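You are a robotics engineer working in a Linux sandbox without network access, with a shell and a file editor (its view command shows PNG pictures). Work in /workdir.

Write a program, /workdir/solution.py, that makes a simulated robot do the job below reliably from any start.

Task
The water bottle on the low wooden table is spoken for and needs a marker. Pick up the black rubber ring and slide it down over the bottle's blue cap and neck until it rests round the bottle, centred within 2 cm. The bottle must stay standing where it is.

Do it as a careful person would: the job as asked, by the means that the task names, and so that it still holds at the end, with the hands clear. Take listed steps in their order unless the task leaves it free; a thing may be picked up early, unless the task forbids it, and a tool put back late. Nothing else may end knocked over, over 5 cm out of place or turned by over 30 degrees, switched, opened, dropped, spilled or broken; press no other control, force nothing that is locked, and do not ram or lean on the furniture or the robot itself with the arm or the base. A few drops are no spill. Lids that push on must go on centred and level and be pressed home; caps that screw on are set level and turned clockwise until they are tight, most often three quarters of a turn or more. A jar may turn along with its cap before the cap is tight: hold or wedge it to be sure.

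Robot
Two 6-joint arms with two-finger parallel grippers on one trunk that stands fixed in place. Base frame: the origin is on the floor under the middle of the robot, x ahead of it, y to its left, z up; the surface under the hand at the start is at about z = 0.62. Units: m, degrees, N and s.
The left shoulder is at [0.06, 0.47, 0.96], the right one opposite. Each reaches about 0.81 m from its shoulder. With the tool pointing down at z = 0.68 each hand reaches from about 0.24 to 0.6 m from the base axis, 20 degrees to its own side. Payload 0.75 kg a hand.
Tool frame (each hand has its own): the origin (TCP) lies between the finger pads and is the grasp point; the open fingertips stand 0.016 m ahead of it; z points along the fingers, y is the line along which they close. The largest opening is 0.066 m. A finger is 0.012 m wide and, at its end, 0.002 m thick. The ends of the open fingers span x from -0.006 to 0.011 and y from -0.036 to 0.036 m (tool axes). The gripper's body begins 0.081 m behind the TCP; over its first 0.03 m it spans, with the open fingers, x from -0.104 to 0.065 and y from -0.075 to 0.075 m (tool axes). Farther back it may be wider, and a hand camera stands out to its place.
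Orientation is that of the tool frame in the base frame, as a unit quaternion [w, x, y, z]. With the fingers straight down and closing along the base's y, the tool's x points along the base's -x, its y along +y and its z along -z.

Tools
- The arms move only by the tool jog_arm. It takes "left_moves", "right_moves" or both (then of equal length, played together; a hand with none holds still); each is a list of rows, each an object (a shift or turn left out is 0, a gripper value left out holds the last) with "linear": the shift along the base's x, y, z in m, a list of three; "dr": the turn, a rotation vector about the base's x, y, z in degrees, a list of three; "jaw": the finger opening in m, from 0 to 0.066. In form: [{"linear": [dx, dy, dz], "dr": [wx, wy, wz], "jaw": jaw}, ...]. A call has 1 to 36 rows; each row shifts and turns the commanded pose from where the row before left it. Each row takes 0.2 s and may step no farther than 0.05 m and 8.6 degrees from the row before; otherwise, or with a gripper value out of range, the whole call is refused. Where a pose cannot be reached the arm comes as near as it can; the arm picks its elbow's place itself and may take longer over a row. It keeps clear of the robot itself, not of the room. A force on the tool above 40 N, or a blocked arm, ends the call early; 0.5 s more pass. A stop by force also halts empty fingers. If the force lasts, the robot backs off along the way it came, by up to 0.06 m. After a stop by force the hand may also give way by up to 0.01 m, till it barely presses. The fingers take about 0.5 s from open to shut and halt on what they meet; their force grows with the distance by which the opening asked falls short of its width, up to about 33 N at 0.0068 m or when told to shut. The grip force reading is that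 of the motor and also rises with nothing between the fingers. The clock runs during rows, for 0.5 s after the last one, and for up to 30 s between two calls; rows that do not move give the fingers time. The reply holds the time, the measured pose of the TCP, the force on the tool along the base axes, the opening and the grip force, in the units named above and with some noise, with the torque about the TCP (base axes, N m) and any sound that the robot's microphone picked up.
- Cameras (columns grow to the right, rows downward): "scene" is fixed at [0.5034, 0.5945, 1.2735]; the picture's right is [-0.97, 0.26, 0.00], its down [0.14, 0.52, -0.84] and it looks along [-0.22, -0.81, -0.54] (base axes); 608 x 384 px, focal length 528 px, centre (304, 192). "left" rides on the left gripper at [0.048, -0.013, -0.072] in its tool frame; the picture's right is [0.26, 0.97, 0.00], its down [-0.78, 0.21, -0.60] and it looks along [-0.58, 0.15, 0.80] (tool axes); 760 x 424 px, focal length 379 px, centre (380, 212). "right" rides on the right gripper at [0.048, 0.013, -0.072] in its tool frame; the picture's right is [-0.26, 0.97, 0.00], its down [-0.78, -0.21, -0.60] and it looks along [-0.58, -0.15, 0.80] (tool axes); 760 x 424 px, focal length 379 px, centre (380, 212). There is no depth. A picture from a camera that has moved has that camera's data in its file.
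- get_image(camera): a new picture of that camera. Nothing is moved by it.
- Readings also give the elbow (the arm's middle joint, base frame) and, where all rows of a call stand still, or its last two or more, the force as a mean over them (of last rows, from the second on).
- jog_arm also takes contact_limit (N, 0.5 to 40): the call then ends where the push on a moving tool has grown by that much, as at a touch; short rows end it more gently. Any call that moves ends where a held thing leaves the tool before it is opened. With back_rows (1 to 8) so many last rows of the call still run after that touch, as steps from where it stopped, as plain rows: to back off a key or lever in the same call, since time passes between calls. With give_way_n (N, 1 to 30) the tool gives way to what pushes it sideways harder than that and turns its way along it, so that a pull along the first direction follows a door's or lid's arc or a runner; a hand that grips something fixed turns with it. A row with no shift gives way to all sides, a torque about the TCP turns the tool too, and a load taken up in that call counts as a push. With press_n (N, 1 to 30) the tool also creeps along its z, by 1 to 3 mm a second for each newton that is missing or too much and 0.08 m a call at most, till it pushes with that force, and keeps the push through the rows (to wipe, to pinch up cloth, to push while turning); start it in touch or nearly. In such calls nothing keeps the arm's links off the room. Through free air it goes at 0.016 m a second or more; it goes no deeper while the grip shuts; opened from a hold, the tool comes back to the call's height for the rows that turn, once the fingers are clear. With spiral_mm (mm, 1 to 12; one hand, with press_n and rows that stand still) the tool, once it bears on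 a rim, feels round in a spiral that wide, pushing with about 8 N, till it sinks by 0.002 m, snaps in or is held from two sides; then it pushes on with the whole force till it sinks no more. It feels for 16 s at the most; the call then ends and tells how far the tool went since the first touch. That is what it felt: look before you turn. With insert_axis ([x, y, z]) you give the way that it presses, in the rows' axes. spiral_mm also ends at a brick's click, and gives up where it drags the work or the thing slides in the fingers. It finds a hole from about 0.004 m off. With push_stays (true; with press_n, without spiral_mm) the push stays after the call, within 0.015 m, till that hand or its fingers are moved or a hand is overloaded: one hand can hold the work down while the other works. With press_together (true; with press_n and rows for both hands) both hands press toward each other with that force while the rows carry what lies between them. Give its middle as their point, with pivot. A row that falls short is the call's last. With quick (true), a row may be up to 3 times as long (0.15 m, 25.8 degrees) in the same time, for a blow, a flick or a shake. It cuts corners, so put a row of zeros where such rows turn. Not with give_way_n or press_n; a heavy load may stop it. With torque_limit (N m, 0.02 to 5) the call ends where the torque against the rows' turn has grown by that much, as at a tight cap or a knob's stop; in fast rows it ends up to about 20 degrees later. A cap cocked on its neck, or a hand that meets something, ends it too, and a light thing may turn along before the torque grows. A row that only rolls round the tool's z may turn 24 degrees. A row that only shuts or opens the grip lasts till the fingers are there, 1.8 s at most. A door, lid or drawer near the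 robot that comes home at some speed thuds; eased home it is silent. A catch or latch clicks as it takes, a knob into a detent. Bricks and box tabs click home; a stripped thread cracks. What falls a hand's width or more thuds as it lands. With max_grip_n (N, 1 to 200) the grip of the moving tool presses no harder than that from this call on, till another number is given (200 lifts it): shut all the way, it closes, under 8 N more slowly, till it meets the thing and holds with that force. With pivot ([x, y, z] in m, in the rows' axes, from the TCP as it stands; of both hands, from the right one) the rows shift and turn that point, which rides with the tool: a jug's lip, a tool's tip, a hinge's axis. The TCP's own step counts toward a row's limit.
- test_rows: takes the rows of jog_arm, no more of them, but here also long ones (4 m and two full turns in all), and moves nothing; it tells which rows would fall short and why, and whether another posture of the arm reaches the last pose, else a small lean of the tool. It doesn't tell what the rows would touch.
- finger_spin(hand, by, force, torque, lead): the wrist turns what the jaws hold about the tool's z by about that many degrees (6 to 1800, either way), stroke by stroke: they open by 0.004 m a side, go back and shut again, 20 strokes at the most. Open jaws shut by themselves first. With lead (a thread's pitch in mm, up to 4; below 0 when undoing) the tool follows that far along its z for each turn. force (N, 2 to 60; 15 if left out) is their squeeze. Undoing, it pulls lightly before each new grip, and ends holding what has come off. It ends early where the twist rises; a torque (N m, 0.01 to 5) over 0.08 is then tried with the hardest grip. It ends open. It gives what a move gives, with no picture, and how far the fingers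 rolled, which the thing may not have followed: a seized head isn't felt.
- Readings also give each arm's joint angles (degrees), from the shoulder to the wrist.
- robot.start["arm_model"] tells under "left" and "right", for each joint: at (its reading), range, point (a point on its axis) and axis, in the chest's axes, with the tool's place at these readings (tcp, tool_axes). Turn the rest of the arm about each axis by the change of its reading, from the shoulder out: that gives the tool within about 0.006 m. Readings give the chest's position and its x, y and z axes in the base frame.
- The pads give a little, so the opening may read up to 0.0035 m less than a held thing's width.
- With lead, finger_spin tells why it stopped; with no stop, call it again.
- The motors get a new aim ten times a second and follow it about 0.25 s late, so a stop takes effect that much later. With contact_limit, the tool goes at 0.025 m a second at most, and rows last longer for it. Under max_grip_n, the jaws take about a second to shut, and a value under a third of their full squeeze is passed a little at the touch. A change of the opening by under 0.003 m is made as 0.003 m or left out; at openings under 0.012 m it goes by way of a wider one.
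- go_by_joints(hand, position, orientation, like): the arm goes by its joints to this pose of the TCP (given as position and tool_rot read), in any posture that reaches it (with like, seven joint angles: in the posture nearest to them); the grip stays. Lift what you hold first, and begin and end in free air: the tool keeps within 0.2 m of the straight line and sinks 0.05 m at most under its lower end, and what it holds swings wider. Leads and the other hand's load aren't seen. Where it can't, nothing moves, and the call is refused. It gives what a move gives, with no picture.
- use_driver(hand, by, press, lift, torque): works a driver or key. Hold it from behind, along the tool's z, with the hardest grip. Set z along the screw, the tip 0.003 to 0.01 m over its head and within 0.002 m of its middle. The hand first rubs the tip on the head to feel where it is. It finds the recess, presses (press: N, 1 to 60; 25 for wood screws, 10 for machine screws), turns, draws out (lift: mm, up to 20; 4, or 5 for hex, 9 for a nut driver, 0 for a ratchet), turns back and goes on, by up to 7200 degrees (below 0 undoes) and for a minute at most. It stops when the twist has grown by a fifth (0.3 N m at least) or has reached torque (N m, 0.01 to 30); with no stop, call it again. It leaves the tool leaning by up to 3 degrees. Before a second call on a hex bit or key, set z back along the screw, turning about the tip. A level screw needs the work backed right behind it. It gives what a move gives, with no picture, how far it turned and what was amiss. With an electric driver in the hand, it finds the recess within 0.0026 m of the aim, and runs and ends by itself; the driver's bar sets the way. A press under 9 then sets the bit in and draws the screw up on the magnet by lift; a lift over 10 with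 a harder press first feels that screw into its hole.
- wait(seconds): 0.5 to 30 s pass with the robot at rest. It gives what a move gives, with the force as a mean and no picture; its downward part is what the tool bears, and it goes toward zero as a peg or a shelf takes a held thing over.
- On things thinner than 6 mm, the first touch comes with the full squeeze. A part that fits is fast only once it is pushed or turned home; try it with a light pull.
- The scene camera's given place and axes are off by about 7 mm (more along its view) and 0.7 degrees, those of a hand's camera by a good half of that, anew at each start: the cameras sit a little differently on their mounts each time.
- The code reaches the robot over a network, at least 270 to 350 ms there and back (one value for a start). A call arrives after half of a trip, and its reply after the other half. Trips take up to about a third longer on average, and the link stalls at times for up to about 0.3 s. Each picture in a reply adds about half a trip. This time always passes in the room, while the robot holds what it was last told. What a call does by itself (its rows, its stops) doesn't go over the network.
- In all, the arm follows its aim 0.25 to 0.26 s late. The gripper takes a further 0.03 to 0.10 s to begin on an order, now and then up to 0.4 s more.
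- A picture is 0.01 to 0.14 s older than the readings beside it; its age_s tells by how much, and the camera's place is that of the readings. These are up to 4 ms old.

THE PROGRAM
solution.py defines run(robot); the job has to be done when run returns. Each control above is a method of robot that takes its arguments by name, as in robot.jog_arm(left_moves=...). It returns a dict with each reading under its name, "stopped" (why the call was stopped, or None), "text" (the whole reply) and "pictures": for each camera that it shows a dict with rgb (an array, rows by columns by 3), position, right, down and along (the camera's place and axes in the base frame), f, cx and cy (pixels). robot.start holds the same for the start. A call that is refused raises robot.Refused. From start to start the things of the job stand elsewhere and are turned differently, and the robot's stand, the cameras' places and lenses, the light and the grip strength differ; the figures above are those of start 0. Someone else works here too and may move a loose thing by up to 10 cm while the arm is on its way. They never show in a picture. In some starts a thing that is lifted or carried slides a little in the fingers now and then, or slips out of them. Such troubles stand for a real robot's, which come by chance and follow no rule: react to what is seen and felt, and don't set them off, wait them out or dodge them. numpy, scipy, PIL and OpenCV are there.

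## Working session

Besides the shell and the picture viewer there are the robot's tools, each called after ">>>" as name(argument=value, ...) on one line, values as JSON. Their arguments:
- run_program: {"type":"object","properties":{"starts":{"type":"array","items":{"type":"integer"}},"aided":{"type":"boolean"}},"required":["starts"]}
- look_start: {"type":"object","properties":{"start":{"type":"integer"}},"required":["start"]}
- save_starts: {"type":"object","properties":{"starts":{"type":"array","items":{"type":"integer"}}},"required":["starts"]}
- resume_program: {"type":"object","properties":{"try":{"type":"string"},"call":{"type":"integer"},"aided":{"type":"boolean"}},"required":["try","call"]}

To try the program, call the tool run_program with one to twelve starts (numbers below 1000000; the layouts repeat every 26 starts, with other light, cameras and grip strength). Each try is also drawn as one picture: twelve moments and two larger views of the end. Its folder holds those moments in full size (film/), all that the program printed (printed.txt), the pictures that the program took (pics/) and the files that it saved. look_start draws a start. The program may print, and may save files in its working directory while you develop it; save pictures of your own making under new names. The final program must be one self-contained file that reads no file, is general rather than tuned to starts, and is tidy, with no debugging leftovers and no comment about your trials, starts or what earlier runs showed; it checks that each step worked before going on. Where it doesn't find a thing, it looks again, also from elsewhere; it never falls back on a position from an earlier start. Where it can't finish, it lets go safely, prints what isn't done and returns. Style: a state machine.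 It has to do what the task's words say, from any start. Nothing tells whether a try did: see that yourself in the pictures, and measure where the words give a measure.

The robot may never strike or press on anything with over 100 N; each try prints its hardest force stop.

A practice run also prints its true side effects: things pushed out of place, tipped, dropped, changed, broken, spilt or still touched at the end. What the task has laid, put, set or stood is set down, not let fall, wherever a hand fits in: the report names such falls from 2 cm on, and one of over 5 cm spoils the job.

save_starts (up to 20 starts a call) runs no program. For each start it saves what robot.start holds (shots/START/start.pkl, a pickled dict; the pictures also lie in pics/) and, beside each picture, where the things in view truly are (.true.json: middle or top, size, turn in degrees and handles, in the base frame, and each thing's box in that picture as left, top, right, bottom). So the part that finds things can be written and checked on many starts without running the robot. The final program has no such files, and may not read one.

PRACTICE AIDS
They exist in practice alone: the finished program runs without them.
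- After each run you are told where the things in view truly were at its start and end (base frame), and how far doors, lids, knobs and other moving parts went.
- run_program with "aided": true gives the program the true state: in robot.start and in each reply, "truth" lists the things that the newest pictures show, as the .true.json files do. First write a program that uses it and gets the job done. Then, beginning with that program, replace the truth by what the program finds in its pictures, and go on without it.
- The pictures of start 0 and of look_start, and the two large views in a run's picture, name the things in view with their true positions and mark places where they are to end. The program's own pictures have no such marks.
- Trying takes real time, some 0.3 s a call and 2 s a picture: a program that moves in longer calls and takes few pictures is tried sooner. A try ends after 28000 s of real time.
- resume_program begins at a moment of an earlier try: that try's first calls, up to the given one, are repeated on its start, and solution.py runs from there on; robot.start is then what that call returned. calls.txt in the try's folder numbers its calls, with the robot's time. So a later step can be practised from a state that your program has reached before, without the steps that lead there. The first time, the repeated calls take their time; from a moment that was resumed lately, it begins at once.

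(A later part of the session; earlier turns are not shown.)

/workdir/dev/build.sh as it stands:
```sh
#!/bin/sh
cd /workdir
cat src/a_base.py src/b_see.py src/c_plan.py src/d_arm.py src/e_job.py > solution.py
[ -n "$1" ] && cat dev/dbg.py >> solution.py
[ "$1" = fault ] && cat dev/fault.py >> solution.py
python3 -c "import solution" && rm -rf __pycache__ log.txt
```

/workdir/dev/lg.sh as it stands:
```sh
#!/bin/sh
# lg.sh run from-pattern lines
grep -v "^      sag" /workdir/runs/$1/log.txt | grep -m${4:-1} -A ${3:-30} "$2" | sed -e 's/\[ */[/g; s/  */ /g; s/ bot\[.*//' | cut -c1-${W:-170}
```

```bash
cd /workdir && W=200 sh dev/lg.sh 058_start2022 "== carry" 60; echo; W=200 sh dev/lg.sh 058_start2019 "== carry" 125
```

```text
== carry #24 t=43.3 ring[0.309, 0.033, 0.897] t2
 mv #26 l n21 to [482.79 105.6 898.72] err [-0.13 -1.34 -0.73] dq [-0.02 -0.76 1.69 -0.3 -2.29 0.47] load [-0.32 -0.41 -1.13 1.05 0.33 -0.92] F [-17.6, 14.3, -3.7] e1.43 sq 2.6 op 25.5
 ring #27 [0.02 -15.65 96.68] base [478.15 107.31 900.68] n [-0.94 0.56] sh 0.279 sl 1.4 q 0.92 ring[0.483, 0.111, 0.897] t3
 CAP #27 [-5.93 -40.93 147.52] base [492.52 90.28 848.11] n [0.8 0.43] sh 0.590 sl 33.8 q 0.55 ring[0.483, 0.111, 0.897] t3
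== lower #27 t=49.6 ring[0.483, 0.111, 0.897] t3
 mv #28 l n6 to [499.94 79.27 889.71] err [-0.62 0.62 -0.68] dq [-0.02 -0.21 0.51 0.09 -0.3 -0.25] load [-0.29 -0.2 -1.64 1.02 0.63 -0.51] F [-21.2, 18.4, -3.8] e0.79 sq 2.7 op 25.5
 ring #29 [0.02 -15.65 96.68] base [495.28 80.8 891.49] n [-0.02 -0.02] sh 0.279 sl 1.5 q 0.94 ring[0.501, 0.084, 0.888] t1
 CAP #29 [10.08 -51.16 121.7 ] base [493.11 90.61 848.04] n [1.1 0.41] sh -0.063 sl -3.6 q 0.53 ring[0.501, 0.084, 0.888] t1
 mv #30 l n4 to [507.96 76.12 872.21] err [-0.88 0. -0.32] dq [-0.14 -0.12 0.27 0.28 -0.09 -0.14] load [-0.15 -0.09 -1.91 0.74 0.63 -0.5 ] F [-21.4, 18.5, -2.4] e0.65 sq 2.5 op 25.5
 ring #31 [0.02 -15.65 96.68] base [503.76 77.65 874.09] n [-0.21 -0.17] sh 0.279 sl 1.4 q 0.94 ring[0.508, 0.081, 0.871] t0
 CAP #31 [9.62 -43.73 103.96] base [494.92 91.39 848.29] n [0.42 0.41] sh 0.575 sl 32.9 q 0.42 ring[0.508, 0.081, 0.871] t0
== sight #31 t=55.2 ring[0.508, 0.081, 0.871] t0
 mv #32 l n7 to [478.6 105.39 863.01] err [3.02 -2.3 1.27] dq [0.04 0.58 -1.27 -0.07 0.52 -0.01] load [-0.21 -0.67 -0.64 0.95 0.11 -0.68] F [18.3, -16.3, -1.2] e1.52 sq 2.7 op 25.5
 mv #33 l n2 to [475.73 107.78 861.5 ] err [0.13 0.09 -0.23] dq [0.03 -0.15 0.35 -0.07 -0.46 -0.01] load [-0.25 -0.52 -0.98 0.95 0.57 -0.68] F [18.7, -15.9, -1.0] e1.60 sq 1.8 op 25.5
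 ring #34 [0.04 -15.65 96.68] base [471.4 109.49 863.22] n [-0.67 -0.45] sh 0.278 sl 1.4 q 0.91 ring[0.475, 0.113, 0.859] t0
 CAP #34 [-4.25 -5.65 127.61] base [495.61 92.09 849.57] n [-0. 0.] sh -0.036 sl -2.1 q 0.49 ring[0.475, 0.113, 0.859] t0
 mv #35 l n6 to [501.18 85.93 862.61] err [-1.99 1.56 -0.53] dq [-0.02 -0.22 0.44 0.03 0.25 -0.14] load [-0.21 -0.3 -1.43 0.85 0.32 -0.42] F [-19.0, 17.0, -2.0] e0.92 sq 2.0 op 25.5
 ring #36 [0.02 -15.64 96.68] base [496.48 87.36 864.33] n [-0.11 -1.01] sh 0.279 sl 1.5 q 0.91 ring[0.501, 0.091, 0.861] t1
 CAP #36 [3.82 -29.31 105.14] base [494.9 91.74 848.48] n [-0. -0.] sh -0.049 sl -2.8 q 0.63 ring[0.501, 0.091, 0.861] t1
 sighted [494.99 91.79 852.91]
== centre #36 t=63.3 ring[0.501, 0.091, 0.861] t1
 mv #37 l n1 to [501.33 87.59 860.91] err [0.45 -0.84 0.64] dq [-0.03 0.05 -0.2 -0.02 -0.02 0.2 ] load [-0.18 -0.36 -1.23 0.87 0.34 -0.62] F [11.7, -11.8, 2.6] e0.93 sq 2.2 op 25.5
 mv #38 l n1 to [500.25 89.07 856.41] err [-0.26 -0.21 -0.09] dq [-0.07 -0.14 0.29 0.1 -0.31 -0.3 ] load [-0.11 -0.22 -1.52 0.77 0.66 -0.32] F [-7.8, 6.1, 0.2] e0.95 sq 2.1 op 25.5
 mv #39 l n1 to [499.77 90.94 855.9 ] err [-0.45 1.24 -0.11] dq [0.07 -0. -0.01 0. 0.35 0.1 ] load [-0.18 -0.21 -1.51 0.76 0.3 -0.42] F [-10.1, 8.7, -3.4] e0.95 sq 2.3 op 25.5
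 mv #40 l n1 to [501.91 88.92 859.5 ] err [1.5 -1.04 2.41] dq [0.02 -0.01 -0.4 -0.01 0. 0. ] load [-0.2 -0.2 -1.11 0.77 0.3 -0.42] F [-11.9, 10.8, -2.6] e0.93 sq 2.2 op 25.5
 mv #41 l n1 to [502.01 88.92 859.5 ] err [1.02 -0.49 1.3 ] dq [0.03 0.01 -0.24 0. -0.01 0. ] load [-0.2 -0.21 -0.88 0.77 0.31 -0.42] F [8.1, -7.2, 2.2] e0.93 sq 2.4 op 25.5
 mv #42 l n1 to [501.38 89.55 858.2 ] err [0.4 0.09 0.08] dq [0.03 -0. -0. 0. -0.07 0. ] load [-0.23 -0.21 -0.87 0.76 0.38 -0.42] F [10.6, -8.3, 2.1] e0.94 sq 2.4 op 25.5
 mv #43 l n1 to [498.96 90.96 854.61] err [-1.7 1.2 -2.94] dq [-0.01 0.05 0.43 -0.01 0.02 0.1 ] load [-0.22 -0.25 -1.3 0.78 0.36 -0.52] F [4.2, -2.5, 0.9] e0.96 sq 2.7 op 25.5
 mv #44 l n1 to [501.39 88.81 858.11] err [1.29 -1.18 1.88] dq [0.02 -0.02 -0.27 -0.09 -0.14 -0. ] load [-0.24 -0.23 -1.03 0.87 0.5 -0.52] F [2.1, -2.5, 0.8] e0.94 sq 3.2 op 25.5
 mv #45 l n1 to [500.11 89.78 856.51] err [-0.53 0.24 -0.41] dq [-0.01 0.02 0.03 -0. 0.12 -0. ] load [-0.24 -0.25 -1.05 0.87 0.38 -0.52] F [11.2, -9.3, 1.4] e0.95 sq 2.5 op 25.5
== seat_ring #45 t=75.9 ring[0.5, 0.095, 0.855] t2
 mv #46 l n1 to [500.29 90.46 852.71] err [0.71 0.18 0.61] dq [-0.01 -0.13 0.14 0.2 -0.26 -0.1 ] load [-0.23 -0.12 -1.2 0.68 0.64 -0.42] F [4.0, -3.0, 5.8] e0.95 sq 2.1 op 25.5
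 cap #47 [-0.48 -20.4 100.5 ] base [495.05 91.6 848.61] n [0. 0.] sh -0.049 sl -2.8 q 0.28 ring[0.5, 0.095, 0.852] t2
== lift_off #47 t=77.4 ring[0.5, 0.095, 0.852] t2
 mv #48 l n1 to [500.01 90.64 856.81] err [-1.49 1.19 -6.41] dq [-0. 0.62 -0.01 -0. 0.3 0. ] load [-0.23 -0.74 -1.19 0.68 0.34 -0.42] F [5.5, -3.8, -5.6] e0.95 sq 2.3 op 25.5
 ring #49 [0.01 -15.64 96.68] base [495.55 92.14 858.69] n [0.48 -1.7 ] sh 0.279 sl 1.3 q 0.84 ring[0.5, 0.095, 0.855] t2
== centre #49 t=80.0 ring[0.5, 0.095, 0.855] t2
 mv #50 l n1 to [499.75 89.6 856.81] err [-0.74 -0.16 -1.14] dq [-0.06 -0.01 0.23 0. -0.17 -0.1 ] load [-0.17 -0.73 -1.42 0.67 0.5 -0.32] F [-5.4, 5.1, -5.2] e0.95 sq 2.0 op 25.5
 mv #51 l n1 to [500.97 89.86 858.8 ] err [0.61 0.37 1.37] dq [0.1 -0.04 -0.2 -0.09 0.21 0.1 ] load [-0.27 -0.69 -1.22 0.77 0.29 -0.42] F [-10.7, 8.1, -5.6] e0.94 sq 2.7 op 25.5
 mv #52 l n1 to [501.29 89.22 858.7 ] err [0.76 -0.5 2.58] dq [0.04 -0.26 0.04 -0.1 -0.2 0.3 ] load [-0.31 -0.43 -1.23 0.86 0.49 -0.72] F [-14.7, 12.7, 0.1] e0.94 sq 2.0 op 25.5
 mv #53 l n1 to [500.44 89.66 857.81] err [-0.35 0.27 -0.35] dq [0. 0.02 0.02 -0.01 0.1 0. ] load [-0.29 -0.45 -1.25 0.87 0.39 -0.72] F [11.9, -10.0, 1.4] e0.95 sq 2.7 op 25.5
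== seat_ring #53 t=86.2 ring[0.5, 0.095, 0.856] t2
 mv #54 l n1 to [499.84 90.48 851.71] err [0.16 0.15 -0.39] dq [-0.01 -0.01 0.09 0.1 -0.13 0. ] load [-0.28 -0.44 -1.34 0.77 0.52 -0.72] F [-16.0, 14.2, -0.9] e0.95 sq 2.3 op 25.5
 cap #55 [-0.58 -19.71 100.39] base [495.01 91.68 848.61] n [-0. 0.] sh -0.049 sl -2.8 q 0.26 ring[0.5, 0.096, 0.851] t2
 ring #55 [0.05 -15.68 96.68] base [495.56 92.29 854.07] n [0.61 -1.75] sh 0.283 sl 1.2 q 0.66 ring[0.5, 0.096, 0.851] t2
 RELEASE miss [0.16 0.21 0.61] lift_offs 1 q [-39.82 55.96 46.89 -3.11 67.08 1.9 ]
== release #55 t=87.7 ring[0.5, 0.096, 0.851] t2
 jaw (0.029599999999999998,) 0.0298 0.8 ring[0.5, 0.095, 0.85] t0
 jaw (0.0329,) 0.0329 0.0 ring[0.5, 0.095, 0.849] t1
 jaw (0.036,) 0.0359 0.0 ring[0.54, 0.228, 0.623] t180
 jaw (0.039099999999999996,) 0.0389 0.1 ring[0.54, 0.228, 0.623] t180
 jaw (0.05,) 0.0499 0.0 ring[0.54, 0.228, 0.623] t180
== verify #60 t=98.0 ring[0.54, 0.228, 0.623] t180
 mv #61 l n5 to [496.93 89.73 869.91] err [-1.57 -1.23 -2.39] dq [-0.13 0.4 -0.31 -0.18 0.37 -0.15] load [-0.15 -0.83 -1.03 0.78 0.15 -0.22] F [-1.9, 2.3, -8.5] e0.87 sq 0.0 op 49.9
 jaw (0.05,) 0.0499 0.0 ring[0.54, 0.228, 0.623] t180
 SEATED [7.54 -3.75 -22.64] in tool [-4.87 1.91 23.59] normal [16.37 3.01] q 0.23 ring[0.54, 0.228, 0.623] t180
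Setback: the ring is not on the cap.
== recover #63 t=102.4 ring[0.54, 0.228, 0.623] t180
 mv #64 l n5 to [496.69 90.01 900.41] err [-0.29 0.29 0.41] dq [-0. -0.28 0.45 0.02 -0.33 0.27] load [-0.14 -0.56 -1.48 0.68 0.48 -0.22] F [-1.5, 1.1, -8.7] e0.72 sq 0.0 op 49.9
== survey #64 t=105.8 ring[0.54, 0.228, 0.623] t180
 mv #66 l n30 to [331.43 842.92 975.97] err [1.33 2.78 5.99] dq [0.08 0.06 -1.23 -0.05 0.57 0.26] load [-0.23 -0.62 -0.25 0.73 -0.09 -0.48] F [-10.1, -15.9, -6.5] e1.76 sq 0.0 op 49.9

== carry #67 t=119.0 ring[0.328, -0.005, 0.889] t1
 mv #69 l n15 to [493.91 63.67 905.09] err [-0.49 -2.43 3.3 ] dq [-0.08 -0.75 1.04 -0.61 -1.6 0.93] load [-0.4 -0.68 -0.37 1.69 -0.27 -1.47] F [-16.7, 14.2, -2.2] e1.37 sq 2.8 op 25.4
 ring #70 [4.36 -16.18 101.02] base [494.4 67.51 902.82] n [-1.08 1.98] sh 0.280 sl 4.7 q 0.94 ring[0.489, 0.059, 0.9] t2
 CAP #70 [5.34 -51.13 146.43] base [509.13 54.33 849.02] n [1.17 0.88] sh 0.494 sl 28.3 q 0.60 ring[0.489, 0.059, 0.9] t2
== lower #70 t=124.3 ring[0.489, 0.059, 0.9] t2
 mv #71 l n4 to [501.05 46.88 893.66] err [0.54 0.94 -2. ] dq [-0.11 0.21 -0.1 0.74 0.11 -0.75] load [-0.3 -0.89 -0.27 0.98 -0.38 -0.51] F [-18.8, 17.9, -1.8] e0.90 sq 2.4 op 25.4
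 ring #72 [4.35 -16.19 101.02] base [501.45 50.63 891.34] n [-0.1 -0.48] sh 0.280 sl 4.7 q 0.94 ring[0.496, 0.042, 0.889] t1
 CAP #72 [13.93 -48.06 128.89] base [508.81 54.24 848.7 ] n [0.64 0.54] sh -0.155 sl -8.9 q 0.62 ring[0.496, 0.042, 0.889] t1
 mv #73 l n4 to [509.73 40.12 877.77] err [-1.81 0.04 0.23] dq [-0.08 -0.39 0.7 -0.12 -0.32 0.16] load [-0.21 -0.5 -0.98 1.1 -0.03 -0.8 ] F [-19.1, 16.1, -0.5] e0.76 sq 3.0 op 25.4
 ring #74 [4.35 -16.19 101.02] base [510.13 43.99 875.65] n [0.01 0.09] sh 0.280 sl 4.6 q 0.94 ring[0.504, 0.035, 0.873] t1
 CAP #74 [15.09 -40.06 110.94] base [509.67 54.27 849.62] n [0.12 -0.13] sh -0.152 sl -8.7 q 0.61 ring[0.504, 0.035, 0.873] t1
== sight #74 t=129.4 ring[0.504, 0.035, 0.873] t1
 mv #75 l n7 to [485.1 68.53 866.68] err [2.95 -1.99 -0.34] dq [0.16 0.76 -1.27 -0.35 0.55 0.2 ] load [-0.37 -1.26 0.3 1.51 -0.58 -1.13] F [18.9, -16.6, -2.0] e1.53 sq 2.7 op 25.4
 mv #76 l n2 to [483.19 70.82 866.97] err [0.96 0.2 -0.04] dq [0.04 0.12 -0.22 0.15 0.1 0.1 ] load [-0.41 -1.38 0.52 1.37 -0.68 -1.03] F [19.4, -15.8, -3.2] e1.58 sq 2.5 op 25.4
 ring #77 [4.36 -16.19 101.02] base [483.65 74.4 864.96] n [-0.33 -0.04] sh 0.281 sl 4.5 q 0.88 ring[0.477, 0.066, 0.862] t1
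 CAP #77 [4.43 -9.38 137.83] base [513.02 56.79 849.83] n [-0. -0.] sh -0.121 sl -7.0 q 0.43 ring[0.477, 0.066, 0.862] t1
 mv #78 l n6 to [508.48 50.5 869.08] err [-3.21 1.52 1.93] dq [-0.12 -0.99 1.46 0.07 -0.51 0.06] load [-0.31 -0.39 -0.94 1.26 -0.18 -1. ] F [-19.8, 15.3, -1.8] e0.98 sq 3.1 op 25.4
 mv #79 l n2 to [512.18 48.39 867.69] err [0.48 -0.57 0.54] dq [-0.03 0.09 -0.25 0.07 0.06 0.06] load [-0.28 -0.48 -0.69 1.26 -0.24 -1. ] F [-20.8, 17.6, -2.2] e0.90 sq 2.8 op 25.4
 ring #80 [4.35 -16.19 101.02] base [512.45 52.15 865.63] n [-0.28 0.15] sh 0.280 sl 4.7 q 0.94 ring[0.506, 0.044, 0.863] t1
 CAP #80 [6.35 -30.6 107.79] base [510.64 54.09 849.8 ] n [0. -0.] sh -0.143 sl -8.2 q 0.62 ring[0.506, 0.044, 0.863] t1
 sighted [510.81 54.29 854.1 ]
== centre #80 t=139.2 ring[0.506, 0.044, 0.863] t1
 mv #81 l n1 to [512.48 49.19 864.38] err [1.01 -0.32 1.86] dq [0.02 -0.24 0.18 0.02 -0.44 -0.1 ] load [-0.3 -0.24 -0.87 1.24 0.2 -0.9 ] F [3.4, -2.7, 5.5] e0.92 sq 2.7 op 25.4
 mv #82 l n1 to [511.94 49.62 864.27] err [0.26 -0.02 1.11] dq [0.02 -0.01 -0.19 0. 0.2 -0.1 ] load [-0.3 -0.23 -0.68 1.24 -0. -0.8 ] F [-1.8, 1.1, -0.1] e0.92 sq 2.7 op 25.4
 mv #83 l n1 to [510.88 50.17 855.84] err [-0.33 0.12 -5.29] dq [-0.01 0.53 -0.05 -0.01 -0.07 -0. ] load [-0.28 -0.76 -0.62 1.25 0.07 -0.8 ] F [-6.2, 4.7, 2.1] e0.92 sq 2.8 op 25.4
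 mv #84 l n1 to [510.42 51.52 855.93] err [-0.74 1.53 -5.19] dq [0.07 0.48 -0.05 -0. 0.33 0.1 ] load [-0.36 -1.24 -0.58 1.26 -0.26 -0.9 ] F [4.1, -2.5, -7.5] e0.92 sq 3.0 op 25.4
 mv #85 l n1 to [511.89 49.56 863.87] err [0.65 -0.64 2.71] dq [-0.01 -0.17 -0.15 0.01 -0.01 -0.1 ] load [-0.35 -1.08 -0.43 1.24 -0.25 -0.8 ] F [9.7, -7.5, -4.9] e0.91 sq 2.8 op 25.4
 mv #86 l n1 to [511.39 49.2 861.96] err [-0.18 -0.45 -1.45] dq [-0. 0.01 0.32 -0.2 -0.47 0. ] load [-0.34 -1.08 -0.75 1.45 0.22 -0.8 ] F [16.8, -13.9, 1.4] e0.93 sq 2.9 op 25.4
 mv #87 l n1 to [511.19 50.41 861.35] err [-0.08 0.56 0.05] dq [-0.04 0.01 -0.08 0.3 0.22 0. ] load [-0.3 -1.09 -0.67 1.15 0. -0.8 ] F [4.3, -4.7, -2.0] e0.93 sq 2.4 op 25.4
 mv #88 l n1 to [511.89 49.15 865.67] err [0.63 -0.85 3.91] dq [0.02 -0.04 -0.65 -0.1 0.57 -0. ] load [-0.3 -1.05 -0.02 1.25 -0.56 -0.8 ] F [-12.4, 9.7, -4.8] e0.89 sq 2.9 op 25.4
 mv #89 l n1 to [511.93 49.11 862.37] err [0.55 -0.64 0.97] dq [-0.01 -0.3 0.51 -0.1 -0.8 0.1 ] load [-0.3 -0.75 -0.53 1.35 0.23 -0.9 ] F [-2.0, 1.4, 3.9] e0.92 sq 2.9 op 25.4
 mv #90 l n1 to [510.49 50.32 862.85] err [-0.79 0.5 1.64] dq [0.01 -0.02 -0.37 -0.02 0.78 -0. ] load [-0.33 -0.73 -0.16 1.37 -0.55 -0.9 ] F [-16.9, 11.7, -3.4] e0.91 sq 2.8 op 25.4
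 mv #91 l n1 to [511.93 49.27 859.75] err [0.96 -0.82 -1.4 ] dq [0.02 0.23 -0.1 -0.09 -0.35 0.1 ] load [-0.36 -0.96 -0.07 1.46 -0.2 -1. ] F [-17.8, 14.2, -0.1] e0.90 sq 3.3 op 25.4
 mv #92 l n1 to [510.8 50.97 859.02] err [-0.25 0.89 0.78] dq [0.06 0.02 -0.26 0.02 0.57 0. ] load [-0.42 -0.97 0.19 1.44 -0.77 -1. ] F [-6.2, 4.1, -1.7] e0.90 sq 2.6 op 25.4
 mv #93 l n1 to [511.93 49.96 859.54] err [0.81 -0.38 -0.28] dq [-0.06 -0. 0.1 0.27 -0.42 0. ] load [-0.36 -0.97 0.09 1.17 -0.36 -1. ] F [3.3, -2.1, -1.6] e0.90 sq 2.8 op 25.4
 mv #94 l n1 to [510.9 50.39 857.33] err [-0.26 0.19 -1.24] dq [-0.01 0.02 0.19 0.02 -0.17 0. ] load [-0.35 -0.99 -0.11 1.15 -0.18 -1. ] F [12.6, -9.5, 0.8] e0.91 sq 2.8 op 25.4
 mv #95 l n1 to [510.01 49.95 858.53] err [-1.08 -0.04 -2.59] dq [0.02 0.35 -0.23 -0.3 0.4 -0.1 ] load [-0.36 -1.34 0.1 1.45 -0.59 -0.9 ] F [-3.0, 2.9, -7.2] e0.90 sq 2.8 op 25.4
 mv #96 l n1 to [512.32 50.61 859.04] err [1.54 0.54 -0.04] dq [0.1 -0.02 0.11 0.09 -0.37 0. ] load [-0.46 -1.31 -0.01 1.36 -0.22 -0.9 ] F [-9.9, 8.5, -5.2] e0.90 sq 2.7 op 25.4
Setback: the ring did not get over the middle of the cap.
== recover #96 t=163.7 ring[0.506, 0.046, 0.854] t2
 ring #97 [4.35 -16.19 101.02] base [513.03 54.55 856.84] n [0.45 -0.22] sh 0.281 sl 4.6 q 0.84 ring[0.507, 0.046, 0.854] t2
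== lift #97 t=163.7 ring[0.507, 0.046, 0.854] t2
 mv #98 l n6 to [511.68 50.49 897.21] err [-0.52 -0.28 -2.75] dq [-0.1 0.69 -0.92 0.25 0.94 -0.14] load [-0.36 -2.01 0.91 1.08 -1.16 -0.68] F [-0.2, 0.4, -8.8] e0.66 sq 2.9 op 25.4
 ring #99 [4.35 -16.2 101.02] base [511.81 54.35 895.46] n [0.87 -0.85] sh 0.280 sl 4.6 q 0.94 ring[0.507, 0.046, 0.892] t2
== carry #99 t=166.5 ring[0.507, 0.046, 0.892] t2
 mv #101 l n3 to [483.47 75.91 907.87] err [-0.56 -0.44 6.1 ] dq [-0.06 -0.92 0.62 -0.11 -0.62 0.1 ] load [-0.29 -1.09 0.29 1.19 -0.54 -0.78] F [18.8, -16.8, -0.7] e1.56 sq 2.9 op 25.4
 ring #102 [4.35 -16.19 101.02] base [483.63 79.67 905.79] n [-0.88 1.57] sh 0.280 sl 4.6 q 0.93 ring[0.478, 0.072, 0.903] t2
 CAP #102 [2.94 -42.97 161.9 ] base [512.34 56.35 850.49] n [0.01 -0.14] sh -0.141 sl -8.1 q 0.50 ring[0.478, 0.072, 0.903] t2
== lower #102 t=169.4 ring[0.478, 0.072, 0.903] t2
 mv #103 l n6 to [501.49 47.14 897.28] err [-1.22 0.51 0.45] dq [-0.08 -0.49 0.83 0.11 -0.52 0.06] load [-0.21 -0.6 -0.53 0.95 -0.01 -0.66] F [-19.0, 17.9, -2.9] e0.89 sq 2.8 op 25.4
 ring #104 [4.36 -16.19 101.02] base [502.2 50.85 894.83] n [-0.26 0.01] sh 0.280 sl 4.6 q 0.94 ring[0.497, 0.043, 0.892] t1
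 CAP #104 [14.34 -50.26 130.57] base [509.92 54.2 849.41] n [-0. 0.5] sh 0.471 sl 27.0 q 0.62 ring[0.497, 0.043, 0.892] t1
 mv #105 l n4 to [512.66 39.77 878.58] err [1.1 -0.21 0.37] dq [0.16 0.21 -0.42 -0.37 0.18 -0.03] load [-0.37 -0.81 -0.12 1.42 -0.15 -0.7 ] F [-21.8, 18.0, -2.1] e0.71 sq 3.0 op 25.4
 ring #106 [4.35 -16.19 101.02] base [512.98 43.6 876.48] n [0.26 0.3 ] sh 0.280 sl 4.6 q 0.94 ring[0.507, 0.035, 0.873] t2
 CAP #106 [14.18 -41.75 109.37] base [509.91 54.01 850. ] n [0.15 -0.52] sh 0.468 sl 26.8 q 0.56 ring[0.507, 0.035, 0.873] t2
== sight #106 t=175.2 ring[0.507, 0.035, 0.873] t2
 mv #107 l n7 to [482.76 69.82 864.66] err [0.49 -0.39 -2.62] dq [0.04 0.71 -0.89 0. 0.86 -0.03] load [-0.42 -1.52 0.78 1.49 -1.01 -0.79] F [19.5, -16.2, -3.5] e1.55 sq 2.3 op 25.4
 ring #108 [4.38 -16.2 101.02] base [483.43 73.94 862.41] n [0.58 0.45] sh 0.282 sl 4.3 q 0.84 ring[0.476, 0.066, 0.859] t2
 CAP #108 [4.7 -6.5 135.83] base [513.03 56.98 850.46] n [-0. 0.] sh 0.493 sl 28.2 q 0.41 ring[0.476, 0.066, 0.859] t2
 mv #109 l n6 to [511.21 49.71 869.81] err [-0.36 1.02 1.77] dq [-0.01 -0.57 0.77 0.17 -0.51 0.25] load [-0.43 -0.95 0.01 1.32 -0.5 -0.96] F [-20.2, 16.7, -1.3] e0.95 sq 3.1 op 25.4
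 ring #110 [4.35 -16.2 101.02] base [511.84 53.37 867.5 ] n [-0.31 0.82] sh 0.280 sl 4.4 q 0.93 ring[0.505, 0.045, 0.864] t1
 CAP #110 [6.28 -31.26 109.87] base [511.12 54.26 849.96] n [-0. 0.] sh -0.151 sl -8.6 q 0.61 ring[0.505, 0.045, 0.864] t1
 sighted [511.18 54.35 854.28]
== centre #110 t=181.7 ring[0.505, 0.045, 0.864] t1
 mv #111 l n1 to [511.59 49.33 865.4 ] err [0.39 -0.68 1.54] dq [-0.03 -0.16 0.08 -0. -0.27 0. ] load [-0.42 -0.78 -0.08 1.33 -0.22 -0.96] F [-11.8, 8.8, 0.8] e0.95 sq 2.7 op 25.4
 mv #112 l n1 to [511.02 49.6 862.88] err [-0.14 -0.43 1.31] dq [-0.03 -0.04 -0.17 -0. 0.19 0. ] load [-0.41 -0.74 0.04 1.33 -0.42 -0.96] F [-2.3, 2.5, 4.0] e0.94 sq 2.1 op 25.4
 mv #113 l n1 to [510.04 50.76 862.47] err [-1.12 0.81 -0.35] dq [0. -0.04 0.07 -0.01 0.34 0. ] load [-0.41 -0.7 -0.04 1.34 -0.76 -0.96] F [-14.1, 11.6, -2.7] e0.95 sq 2.8 op 25.4
 mv #114 l n1 to [511.38 50.21 860.48] err [0.52 -0.1 -1.09] dq [0.04 0.02 0.22 -0.09 -0.43 0.1 ] load [-0.46 -0.72 -0.25 1.43 -0.33 -1.06] F [-13.5, 11.8, 1.7] e0.94 sq 3.0 op 25.4
== seat_ring #114 t=188.1 ring[0.505, 0.046, 0.855] t2
 mv #115 l n1 to [510.44 50.93 855.25] err [-0.5 0.35 -2.3 ] dq [-0. 0.23 -0.05 -0. 0.15 -0. ] load [-0.46 -0.95 -0.2 1.43 -0.48 -1.06] F [-10.6, 8.3, 1.5] e0.94 sq 3.0 op 25.4
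 cap #116 [4.2 -18.47 103.24] base [511.01 54.1 849.97] n [-0. -0.] sh -0.151 sl -8.6 q 0.18 ring[0.504, 0.046, 0.85] t2
== lift_off #116 t=189.4 ring[0.504, 0.046, 0.85] t2
 mv #117 l n1 to [512.31 50.13 866.01] err [0.25 0.54 -2.6 ] dq [0.02 0.16 0.17 0.11 -0.25 0. ] load [-0.48 -1.12 -0.37 1.32 -0.23 -1.06] F [10.6, -7.9, -5.4] e0.95 sq 2.5 op 25.4
 ring #118 [4.39 -16.14 101.02] base [512.69 53.8 864.08] n [-1.19 1.59] sh 0.275 sl 3.5 q 0.94 ring[0.506, 0.045, 0.861] t1
== centre #118 t=192.0 ring[0.506, 0.045, 0.861] t1
 mv #119 l n1 to [511.21 48.28 865.82] err [-0.13 -1.69 4.03] dq [-0.1 -0.38 0.05 -0.12 -0.22 -0.1 ] load [-0.38 -0.74 -0.44 1.44 -0.01 -0.96] F [-1.8, 2.5, 4.0] e0.95 sq 2.8 op 25.4
 mv #120 l n1 to [511.14 49.78 861.79] err [0.2 0.21 0.14] dq [-0. -0.01 -0.01 0.12 0.01 -0.1 ] load [-0.37 -0.73 -0.44 1.33 -0.02 -0.86] F [-6.0, 3.1, 1.8] e0.96 sq 3.0 op 25.4
== seat_ring #120 t=195.7 ring[0.505, 0.045, 0.857] t1
 mv #121 l n1 to [510.89 50.63 858.77] err [0.26 0.42 1.2 ] dq [0.05 -0.14 0.03 -0.01 0.05 0. ] load [-0.42 -0.59 -0.47 1.34 -0.06 -0.86] F [-6.7, 6.1, 2.6] e0.96 sq 2.5 op 25.4
 mv #122 l n1 to [510.97 50.85 857.77] err [0.23 0.09 0.2 ] dq [0.02 -0.01 -0.01 0. -0.01 0. ] load [-0.44 -0.58 -0.46 1.33 -0.05 -0.86] F [-6.1, 4.9, 3.7] e0.96 sq 2.7 op 25.4
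 cap #123 [4.33 -20.8 104.27] base [510.87 54.04 849.98] n [-0. 0.] sh -0.151 sl -8.6 q 0.33 ring[0.504, 0.046, 0.853] t1
== lift_off #123 t=198.3 ring[0.504, 0.046, 0.853] t1
 mv #124 l n1 to [511.69 48.72 863.88] err [-0.4 -1.17 -4.69] dq [-0.11 1.01 -1.15 0.1 0.96 -0.2 ] load [-0.34 -1.59 0.69 1.24 -1.01 -0.66] F [7.4, -5.9, -4.7] e0.91 sq 2.6 op 25.4
 ring #125 [4.38 -16.15 101.02] base [511.95 52.66 861.84] n [-0.83 1.4 ] sh 0.275 sl 3.5 q 0.94 ring[0.505, 0.044, 0.859] t1
== centre #125 t=201.0 ring[0.505, 0.044, 0.859] t1
 mv #126 l n1 to [510.67 48.99 860.67] err [-0.53 -0.41 -2.03] dq [-0.02 -0.01 0.45 -0.2 -0.56 0.1 ] load [-0.34 -1.58 0.24 1.44 -0.45 -0.76] F [9.6, -8.5, -1.1] e0.94 sq 2.8 op 25.4
 mv #127 l n1 to [511.64 50.3 860.08] err [0.95 0.61 0.04] dq [0.13 0.03 -0.04 -0.11 -0.04 0.2 ] load [-0.46 -1.6 0.27 1.54 -0.41 -0.96] F [16.2, -14.0, 0.5] e0.94 sq 3.0 op 25.4
 mv #128 l n1 to [509.86 51.68 855.96] err [-1.02 1.47 -3.56] dq [0.03 0.01 0.61 0.02 -0.31 0. ] load [-0.49 -1.61 -0.34 1.52 -0.1 -0.96] F [19.2, -14.5, -0.9] e0.97 sq 2.9 op 25.4
 mv #129 l n1 to [512.23 49.2 866.19] err [1.38 -1.02 4.6 ] dq [-0.04 0.11 -1.1 0.28 0.89 -0.2 ] load [-0.46 -1.72 0.76 1.25 -0.99 -0.76] F [-0.4, 2.4, -8.4] e0.91 sq 2.8 op 25.4
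 mv #130 l n1 to [511.3 49.48 861.7 ] err [0.08 -0.19 -0.18] dq [0.01 -0.28 0.66 -0.17 -0.82 0.1 ] load [-0.44 -1.44 0.1 1.42 -0.18 -0.86] F [6.4, -5.5, 4.3] e0.95 sq 3.0 op 25.4
 mv #131 l n1 to [510.12 51.11 860.97] err [-0.76 1.21 -0.08] dq [0.01 -0.01 -0.08 0.18 0.52 -0. ] load [-0.45 -1.43 0.18 1.24 -0.7 -0.86] F [9.1, -7.8, -0.4] e0.95 sq 2.9 op 25.4
 mv #132 l n1 to [511.1 49.73 863.48] err [0.26 -0.33 0.89] dq [-0.01 -0.04 -0.07 0.01 -0.01 0. ] load [-0.44 -1.39 0.25 1.23 -0.69 -0.86] F [-8.5, 8.2, -4.5] e0.93 sq 2.7 op 25.4
== seat_ring #132 t=212.1 ring[0.505, 0.045, 0.858] t1
 mv #133 l n1 to [511.99 48.76 863.9 ] err [1.43 -1.43 6.3 ] dq [-0.02 -0.54 -0.03 -0. -0.34 0. ] load [-0.42 -0.86 0.28 1.23 -0.34 -0.86] F [-1.4, 0.8, 3.0] e0.93 sq 2.0 op 25.4
 mv #134 l n1 to [511.17 49.47 857.97] err [-0.06 0.05 0.41] dq [-0. -0.07 0.07 -0. -0.03 -0. ] load [-0.42 -0.78 0.21 1.24 -0.31 -0.86] F [3.5, -2.9, 5.1] e0.94 sq 2.4 op 25.4
 cap #135 [5.14 -21.44 103.47] base [510.66 54.02 849.97] n [0. 0.] sh -0.151 sl -8.7 q 0.41 ring[0.505, 0.045, 0.853] t1
== lift_off #135 t=215.0 ring[0.505, 0.045, 0.853] t1
 mv #136 l n1 to [510.3 50.08 858.96] err [-1.86 1.5 -9.58] dq [0.03 0.83 0.07 -0.09 0.29 -0.1 ] load [-0.45 -1.61 0.15 1.33 -0.6 -0.76] F [9.1, -7.8, -4.6] e0.94 sq 3.0 op 25.4
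 mv #137 l n1 to [511.85 49.1 868.81] err [0.36 -0. 0.2 ] dq [-0.01 -0.04 0.05 0.1 -0.14 0. ] load [-0.44 -1.57 0.09 1.23 -0.46 -0.76] F [11.7, -9.6, -4.8] e0.94 sq 2.4 op 25.4
 ring #138 [4.39 -16.14 101.02] base [512.4 52.98 866.63] n [-1.26 1.75] sh 0.276 sl 3.4 q 0.94 ring[0.506, 0.044, 0.863] t1
== sight #138 t=219.3 ring[0.506, 0.044, 0.863] t1
 mv #139 l n6 to [483.28 69.3 872.93] err [0.7 -1.36 5.32] dq [-0. -0.28 -0.47 -0.15 0.39 -0.06] load [-0.41 -1.3 0.56 1.38 -0.85 -0.96] F [19.5, -15.9, -2.3] e1.59 sq 2.8 op 25.4
 mv #140 l n2 to [482.41 70.86 867.14] err [-0.21 0.15 -0.47] dq [-0.02 -0.24 0.61 -0.06 -0.75 0.14] load [-0.4 -1.06 -0.05 1.44 -0.1 -1.16] F [5.5, -5.1, 4.0] e1.64 sq 2.5 op 25.4
 ring #141 [4.38 -16.15 101.02] base [482.66 75.21 864.16] n [-1.61 1.92] sh 0.277 sl 3.4 q 0.89 ring[0.475, 0.067, 0.861] t2
 CAP #141 [4.88 -8. 138.23] base [513.43 57.49 850.35] n [-0. -0.] sh -0.136 sl -7.8 q 0.42 ring[0.475, 0.067, 0.861] t2
 mv #142 l n6 to [510.49 51.08 870.6 ] err [-1.8 2.14 2.01] dq [0.03 -0.56 0.56 0.09 0.32 -0. ] load [-0.45 -0.5 -0.61 1.35 -0.42 -1.16] F [-19.8, 16.2, -1.9] e0.96 sq 2.8 op 25.4
 mv #143 l n2 to [513.48 48.77 867.82] err [1.09 -0.06 -0.8 ] dq [0.06 0.1 0.01 -0.01 -0.31 -0.2 ] load [-0.5 -0.6 -0.62 1.45 -0.11 -0.96] F [-18.2, 15.1, 0.3] e0.93 sq 2.8 op 25.4
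 ring #144 [4.38 -16.15 101.02] base [513.75 52.31 865.74] n [-1.46 1.87] sh 0.275 sl 3.3 q 0.94 ring[0.507, 0.044, 0.863] t1
 CAP #144 [5.82 -31.18 107.01] base [510.83 53.97 849.84] n [-0. 0.] sh 0.473 sl 27.1 q 0.62 ring[0.507, 0.044, 0.863] t1
 sighted [511.06 54.28 854.19]
== centre #144 t=228.5 ring[0.507, 0.044, 0.863] t1
 mv #145 l n1 to [512.26 49.57 863.99] err [0.31 -0.27 1.38] dq [0.01 -0.02 -0.22 -0. 0.18 0. ] load [-0.49 -0.59 -0.4 1.45 -0.28 -0.96] F [-0.1, 0.5, 3.7] e0.93 sq 2.5 op 25.4
 mv #146 l n1 to [512.14 49.69 863.99] err [0.31 -0.19 0.73] dq [0.01 0.01 -0.14 -0. 0.08 0. ] load [-0.5 -0.59 -0.26 1.45 -0.36 -0.96] F [2.4, -1.4, -0.4] e0.93 sq 2.5 op 25.4
 mv #147 l n1 to [512.14 49.69 863.99] err [0.32 -0.2 0.53] dq [0. 0. -0.08 0. 0. 0. ] load [-0.5 -0.59 -0.18 1.45 -0.36 -0.96] F [4.9, -4.1, 1.9] e0.93 sq 3.3 op 25.4
 mv #148 l n1 to [512.14 49.69 863.99] err [0.32 -0.2 0.53] dq [0. 0. -0.08 0. 0. 0. ] load [-0.5 -0.59 -0.09 1.45 -0.36 -0.96] F [5.6, -4.8, 1.5] e0.93 sq 2.5 op 25.4
 mv #149 l n1 to [511.2 50.43 861.58] err [-0.58 0.5 -1.87] dq [-0. 0.01 0.32 -0. -0.2 0. ] load [-0.49 -0.6 -0.41 1.45 -0.16 -0.96] F [12.3, -9.9, 2.8] e0.95 sq 3.2 op 25.4
 mv #150 l n1 to [511.92 49.8 863.99] err [0.46 -0.37 1.93] dq [0.01 -0.01 -0.34 0. 0.29 0. ] load [-0.49 -0.59 -0.07 1.45 -0.45 -0.96] F [-15.4, 11.5, -3.0] e0.93 sq 2.5 op 25.4
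== seat_ring #150 t=237.2 ring[0.505, 0.045, 0.859] t1
 mv #151 l n1 to [510.63 50.89 856.56] err [-0.5 0.39 -0.67] dq [-0.02 -0.21 0.55 0.02 -0.46 0. ] load [-0.47 -0.38 -0.62 1.43 0.02 -0.96] F [-7.6, 6.4, 2.4] e0.96 sq 3.0 op 25.4
 cap #152 [4.3 -19.99 104.06] base [511.01 54.16 849.89] n [-0. 0.] sh 0.473 sl 27.1 q 0.29 ring[0.504, 0.046, 0.852] t1
 ring #152 [4.38 -16.16 101.02] base [510.97 54.73 854.75] n [-0.57 1.14] sh 0.277 sl 3.3 q 0.76 ring[0.504, 0.046, 0.852] t1
 RELEASE miss [-0.15 0.3 0.34] lift_offs 3 q [-40.26 56.43 47.07 -9.79 57.58 4.7 ]
== release #152 t=238.9 ring[0.504, 0.046, 0.852] t1
 jaw (0.029599999999999998,) 0.0296 1.0 ring[0.504, 0.046, 0.85] t0
 jaw (0.0327,) 0.0328 0.1 ring[0.504, 0.046, 0.849] t1
 jaw (0.0359,) 0.0359 0.1 ring[0.503, 0.048, 0.847] t27
```

```bash
cd /workdir && ls -lt dev | head -50; cat dev/rel.py; ls runs/058_start2022 runs/058_start2019
```

```text
total 17068
-rw-r--r-- 1 agent agent    1995 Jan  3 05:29 twash2.py
-rw-r--r-- 1 agent agent   13375 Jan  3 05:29 twash.txt
-rw-r--r-- 1 agent agent    1248 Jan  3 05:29 twash.py
-rw-r--r-- 1 agent agent     957 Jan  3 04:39 fault2.py
-rw-r--r-- 1 agent agent    4951 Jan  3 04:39 dbg.py
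-rw-r--r-- 1 agent agent    1023 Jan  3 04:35 t_left.py
-rw-r--r-- 1 agent agent 2445350 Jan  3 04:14 m1.png
-rw-r--r-- 1 agent agent 2445350 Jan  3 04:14 m.png
-rw-r--r-- 1 agent agent   61423 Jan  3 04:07 solution_048.py
drwxr-xr-x 2 agent agent    4096 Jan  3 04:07 src_ctx8
-rw-r--r-- 1 agent agent     573 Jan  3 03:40 tstart.py
-rw-r--r-- 1 agent agent     263 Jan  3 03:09 build.sh
-rw-r--r-- 1 agent agent    2990 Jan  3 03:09 fault.py
-rw-r--r-- 1 agent agent    1559 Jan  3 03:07 tfind3.py
-rw-r--r-- 1 agent agent    1381 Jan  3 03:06 tfind2.py
-rw-r--r-- 1 agent agent    1627 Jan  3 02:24 tlast4.py
-rw-r--r-- 1 agent agent    6913 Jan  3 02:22 last.pkl
-rw-r--r-- 1 agent agent    1734 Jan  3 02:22 tlast3.py
-rw-r--r-- 1 agent agent    2285 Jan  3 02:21 tlast2.py
drwxr-xr-x 2 agent agent    4096 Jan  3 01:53 src_ctx7
-rw-r--r-- 1 agent agent    1783 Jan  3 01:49 ttips3.py
-rw-r--r-- 1 agent agent    1002 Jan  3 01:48 ttips2.py
-rw-r--r-- 1 agent agent    2173 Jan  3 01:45 ttip.py
drwxr-xr-x 2 agent agent    4096 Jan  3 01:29 src_ctx6
-rw-r--r-- 1 agent agent    1816 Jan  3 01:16 tlast.py
-rw-r--r-- 1 agent agent    1582 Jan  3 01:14 tnear.py
-rw-r--r-- 1 agent agent    1140 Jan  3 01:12 t109.py
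-rw-r--r-- 1 agent agent     502 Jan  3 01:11 crop.py
-rw-r--r-- 1 agent agent    1142 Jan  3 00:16 tgrip.py
-rw-r--r-- 1 agent agent     240 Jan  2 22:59 states.txt
-rw-r--r-- 1 agent agent     110 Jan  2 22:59 v1.txt
-rw-r--r-- 1 agent agent    1081 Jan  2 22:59 rel.py
-rw-r--r-- 1 agent agent    2274 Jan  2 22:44 tcap.py
-rw-r--r-- 1 agent agent     393 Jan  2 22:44 tz.py
-rw-r--r-- 1 agent agent    3244 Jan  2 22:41 tell.py
-rw-r--r-- 1 agent agent    1184 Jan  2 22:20 tplan.py
drwxr-xr-x 2 agent agent    4096 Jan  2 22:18 src_ctx5
-rw-r--r-- 1 agent agent 1222549 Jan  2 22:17 z.png
-rw-r--r-- 1 agent agent    1363 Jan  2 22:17 tring.py
-rw-r--r-- 1 agent agent    1275 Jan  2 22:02 tpark.py
-rw-r--r-- 1 agent agent    1815 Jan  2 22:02 tlook.py
drwxr-xr-x 2 agent agent    4096 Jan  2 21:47 src_ctx4
-rw-r--r-- 1 agent agent     734 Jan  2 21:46 ttips.py
-rw-r--r-- 1 agent agent 2195176 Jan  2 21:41 m4.png
-rw-r--r-- 1 agent agent    1695 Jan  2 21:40 tsq.py
-rw-r--r-- 1 agent agent     566 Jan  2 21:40 pic.py
-rw-r--r-- 1 agent agent    1435 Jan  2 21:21 e15.py
-rwxr-xr-x 1 agent agent     188 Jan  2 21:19 lg.sh
-rw-r--r-- 1 agent agent     552 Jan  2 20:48 e14.py
import sys,glob,base64,subprocess
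subprocess.run('sh dev/build.sh dev; rm -f log.txt',shell=True)
blobs={f:base64.b64encode(open(f,'rb').read()).decode() for f in sys.argv[2:]}
open('solution.py','a').write(f'''
import base64
BLOBS={blobs!r}
def run(robot):
    def dist(b):
        d=pickle.loads(base64.b64decode(b)); s=d['_arm']['side']; L=Linkage.__new__(Linkage); vars(L).update(d['_link'])
        return np.linalg.norm(L.pose(d['_arm']['q'])[0]-robot.start[s+'_position'])
    k=min(BLOBS,key=lambda k:dist(BLOBS[k])); j=restore(robot,base64.b64decode(BLOBS[k])); a=j.arm
    def say(t): _print(t,f'op {{a.opening*1000:.1f}}',(a.place(j.held_at)-seat)*1000,_tr()[:40])
    def down(d):
        z=a.place(j.held_at)[2]-d
        for _ in range(4):
            if a.place(j.held_at)[2]>z+0.0005: a.nudge(j.held_at,np.append(seat[:2],z),gain=0)
    def step(): a.set_jaw(max(a.jaw,a.opening)+JAW_STEP)
    seat=j.seat.copy(); j.held=None
'''+''.join('    '+l+'\n' for l in open(sys.argv[1]).read().split('\n'))+'''
    a.set_jaw(JAW_WIDE); a.look(); _print(k,'END',_tr())
''')
runs/058_start2019:
calls.txt
film
film.png
log.txt
pics
printed.txt
solution.py
state_152.pkl

runs/058_start2022:
calls.txt
film
film.png
log.txt
pics
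printed.txt
solution.py
state_160.pkl
state_55.pkl
```

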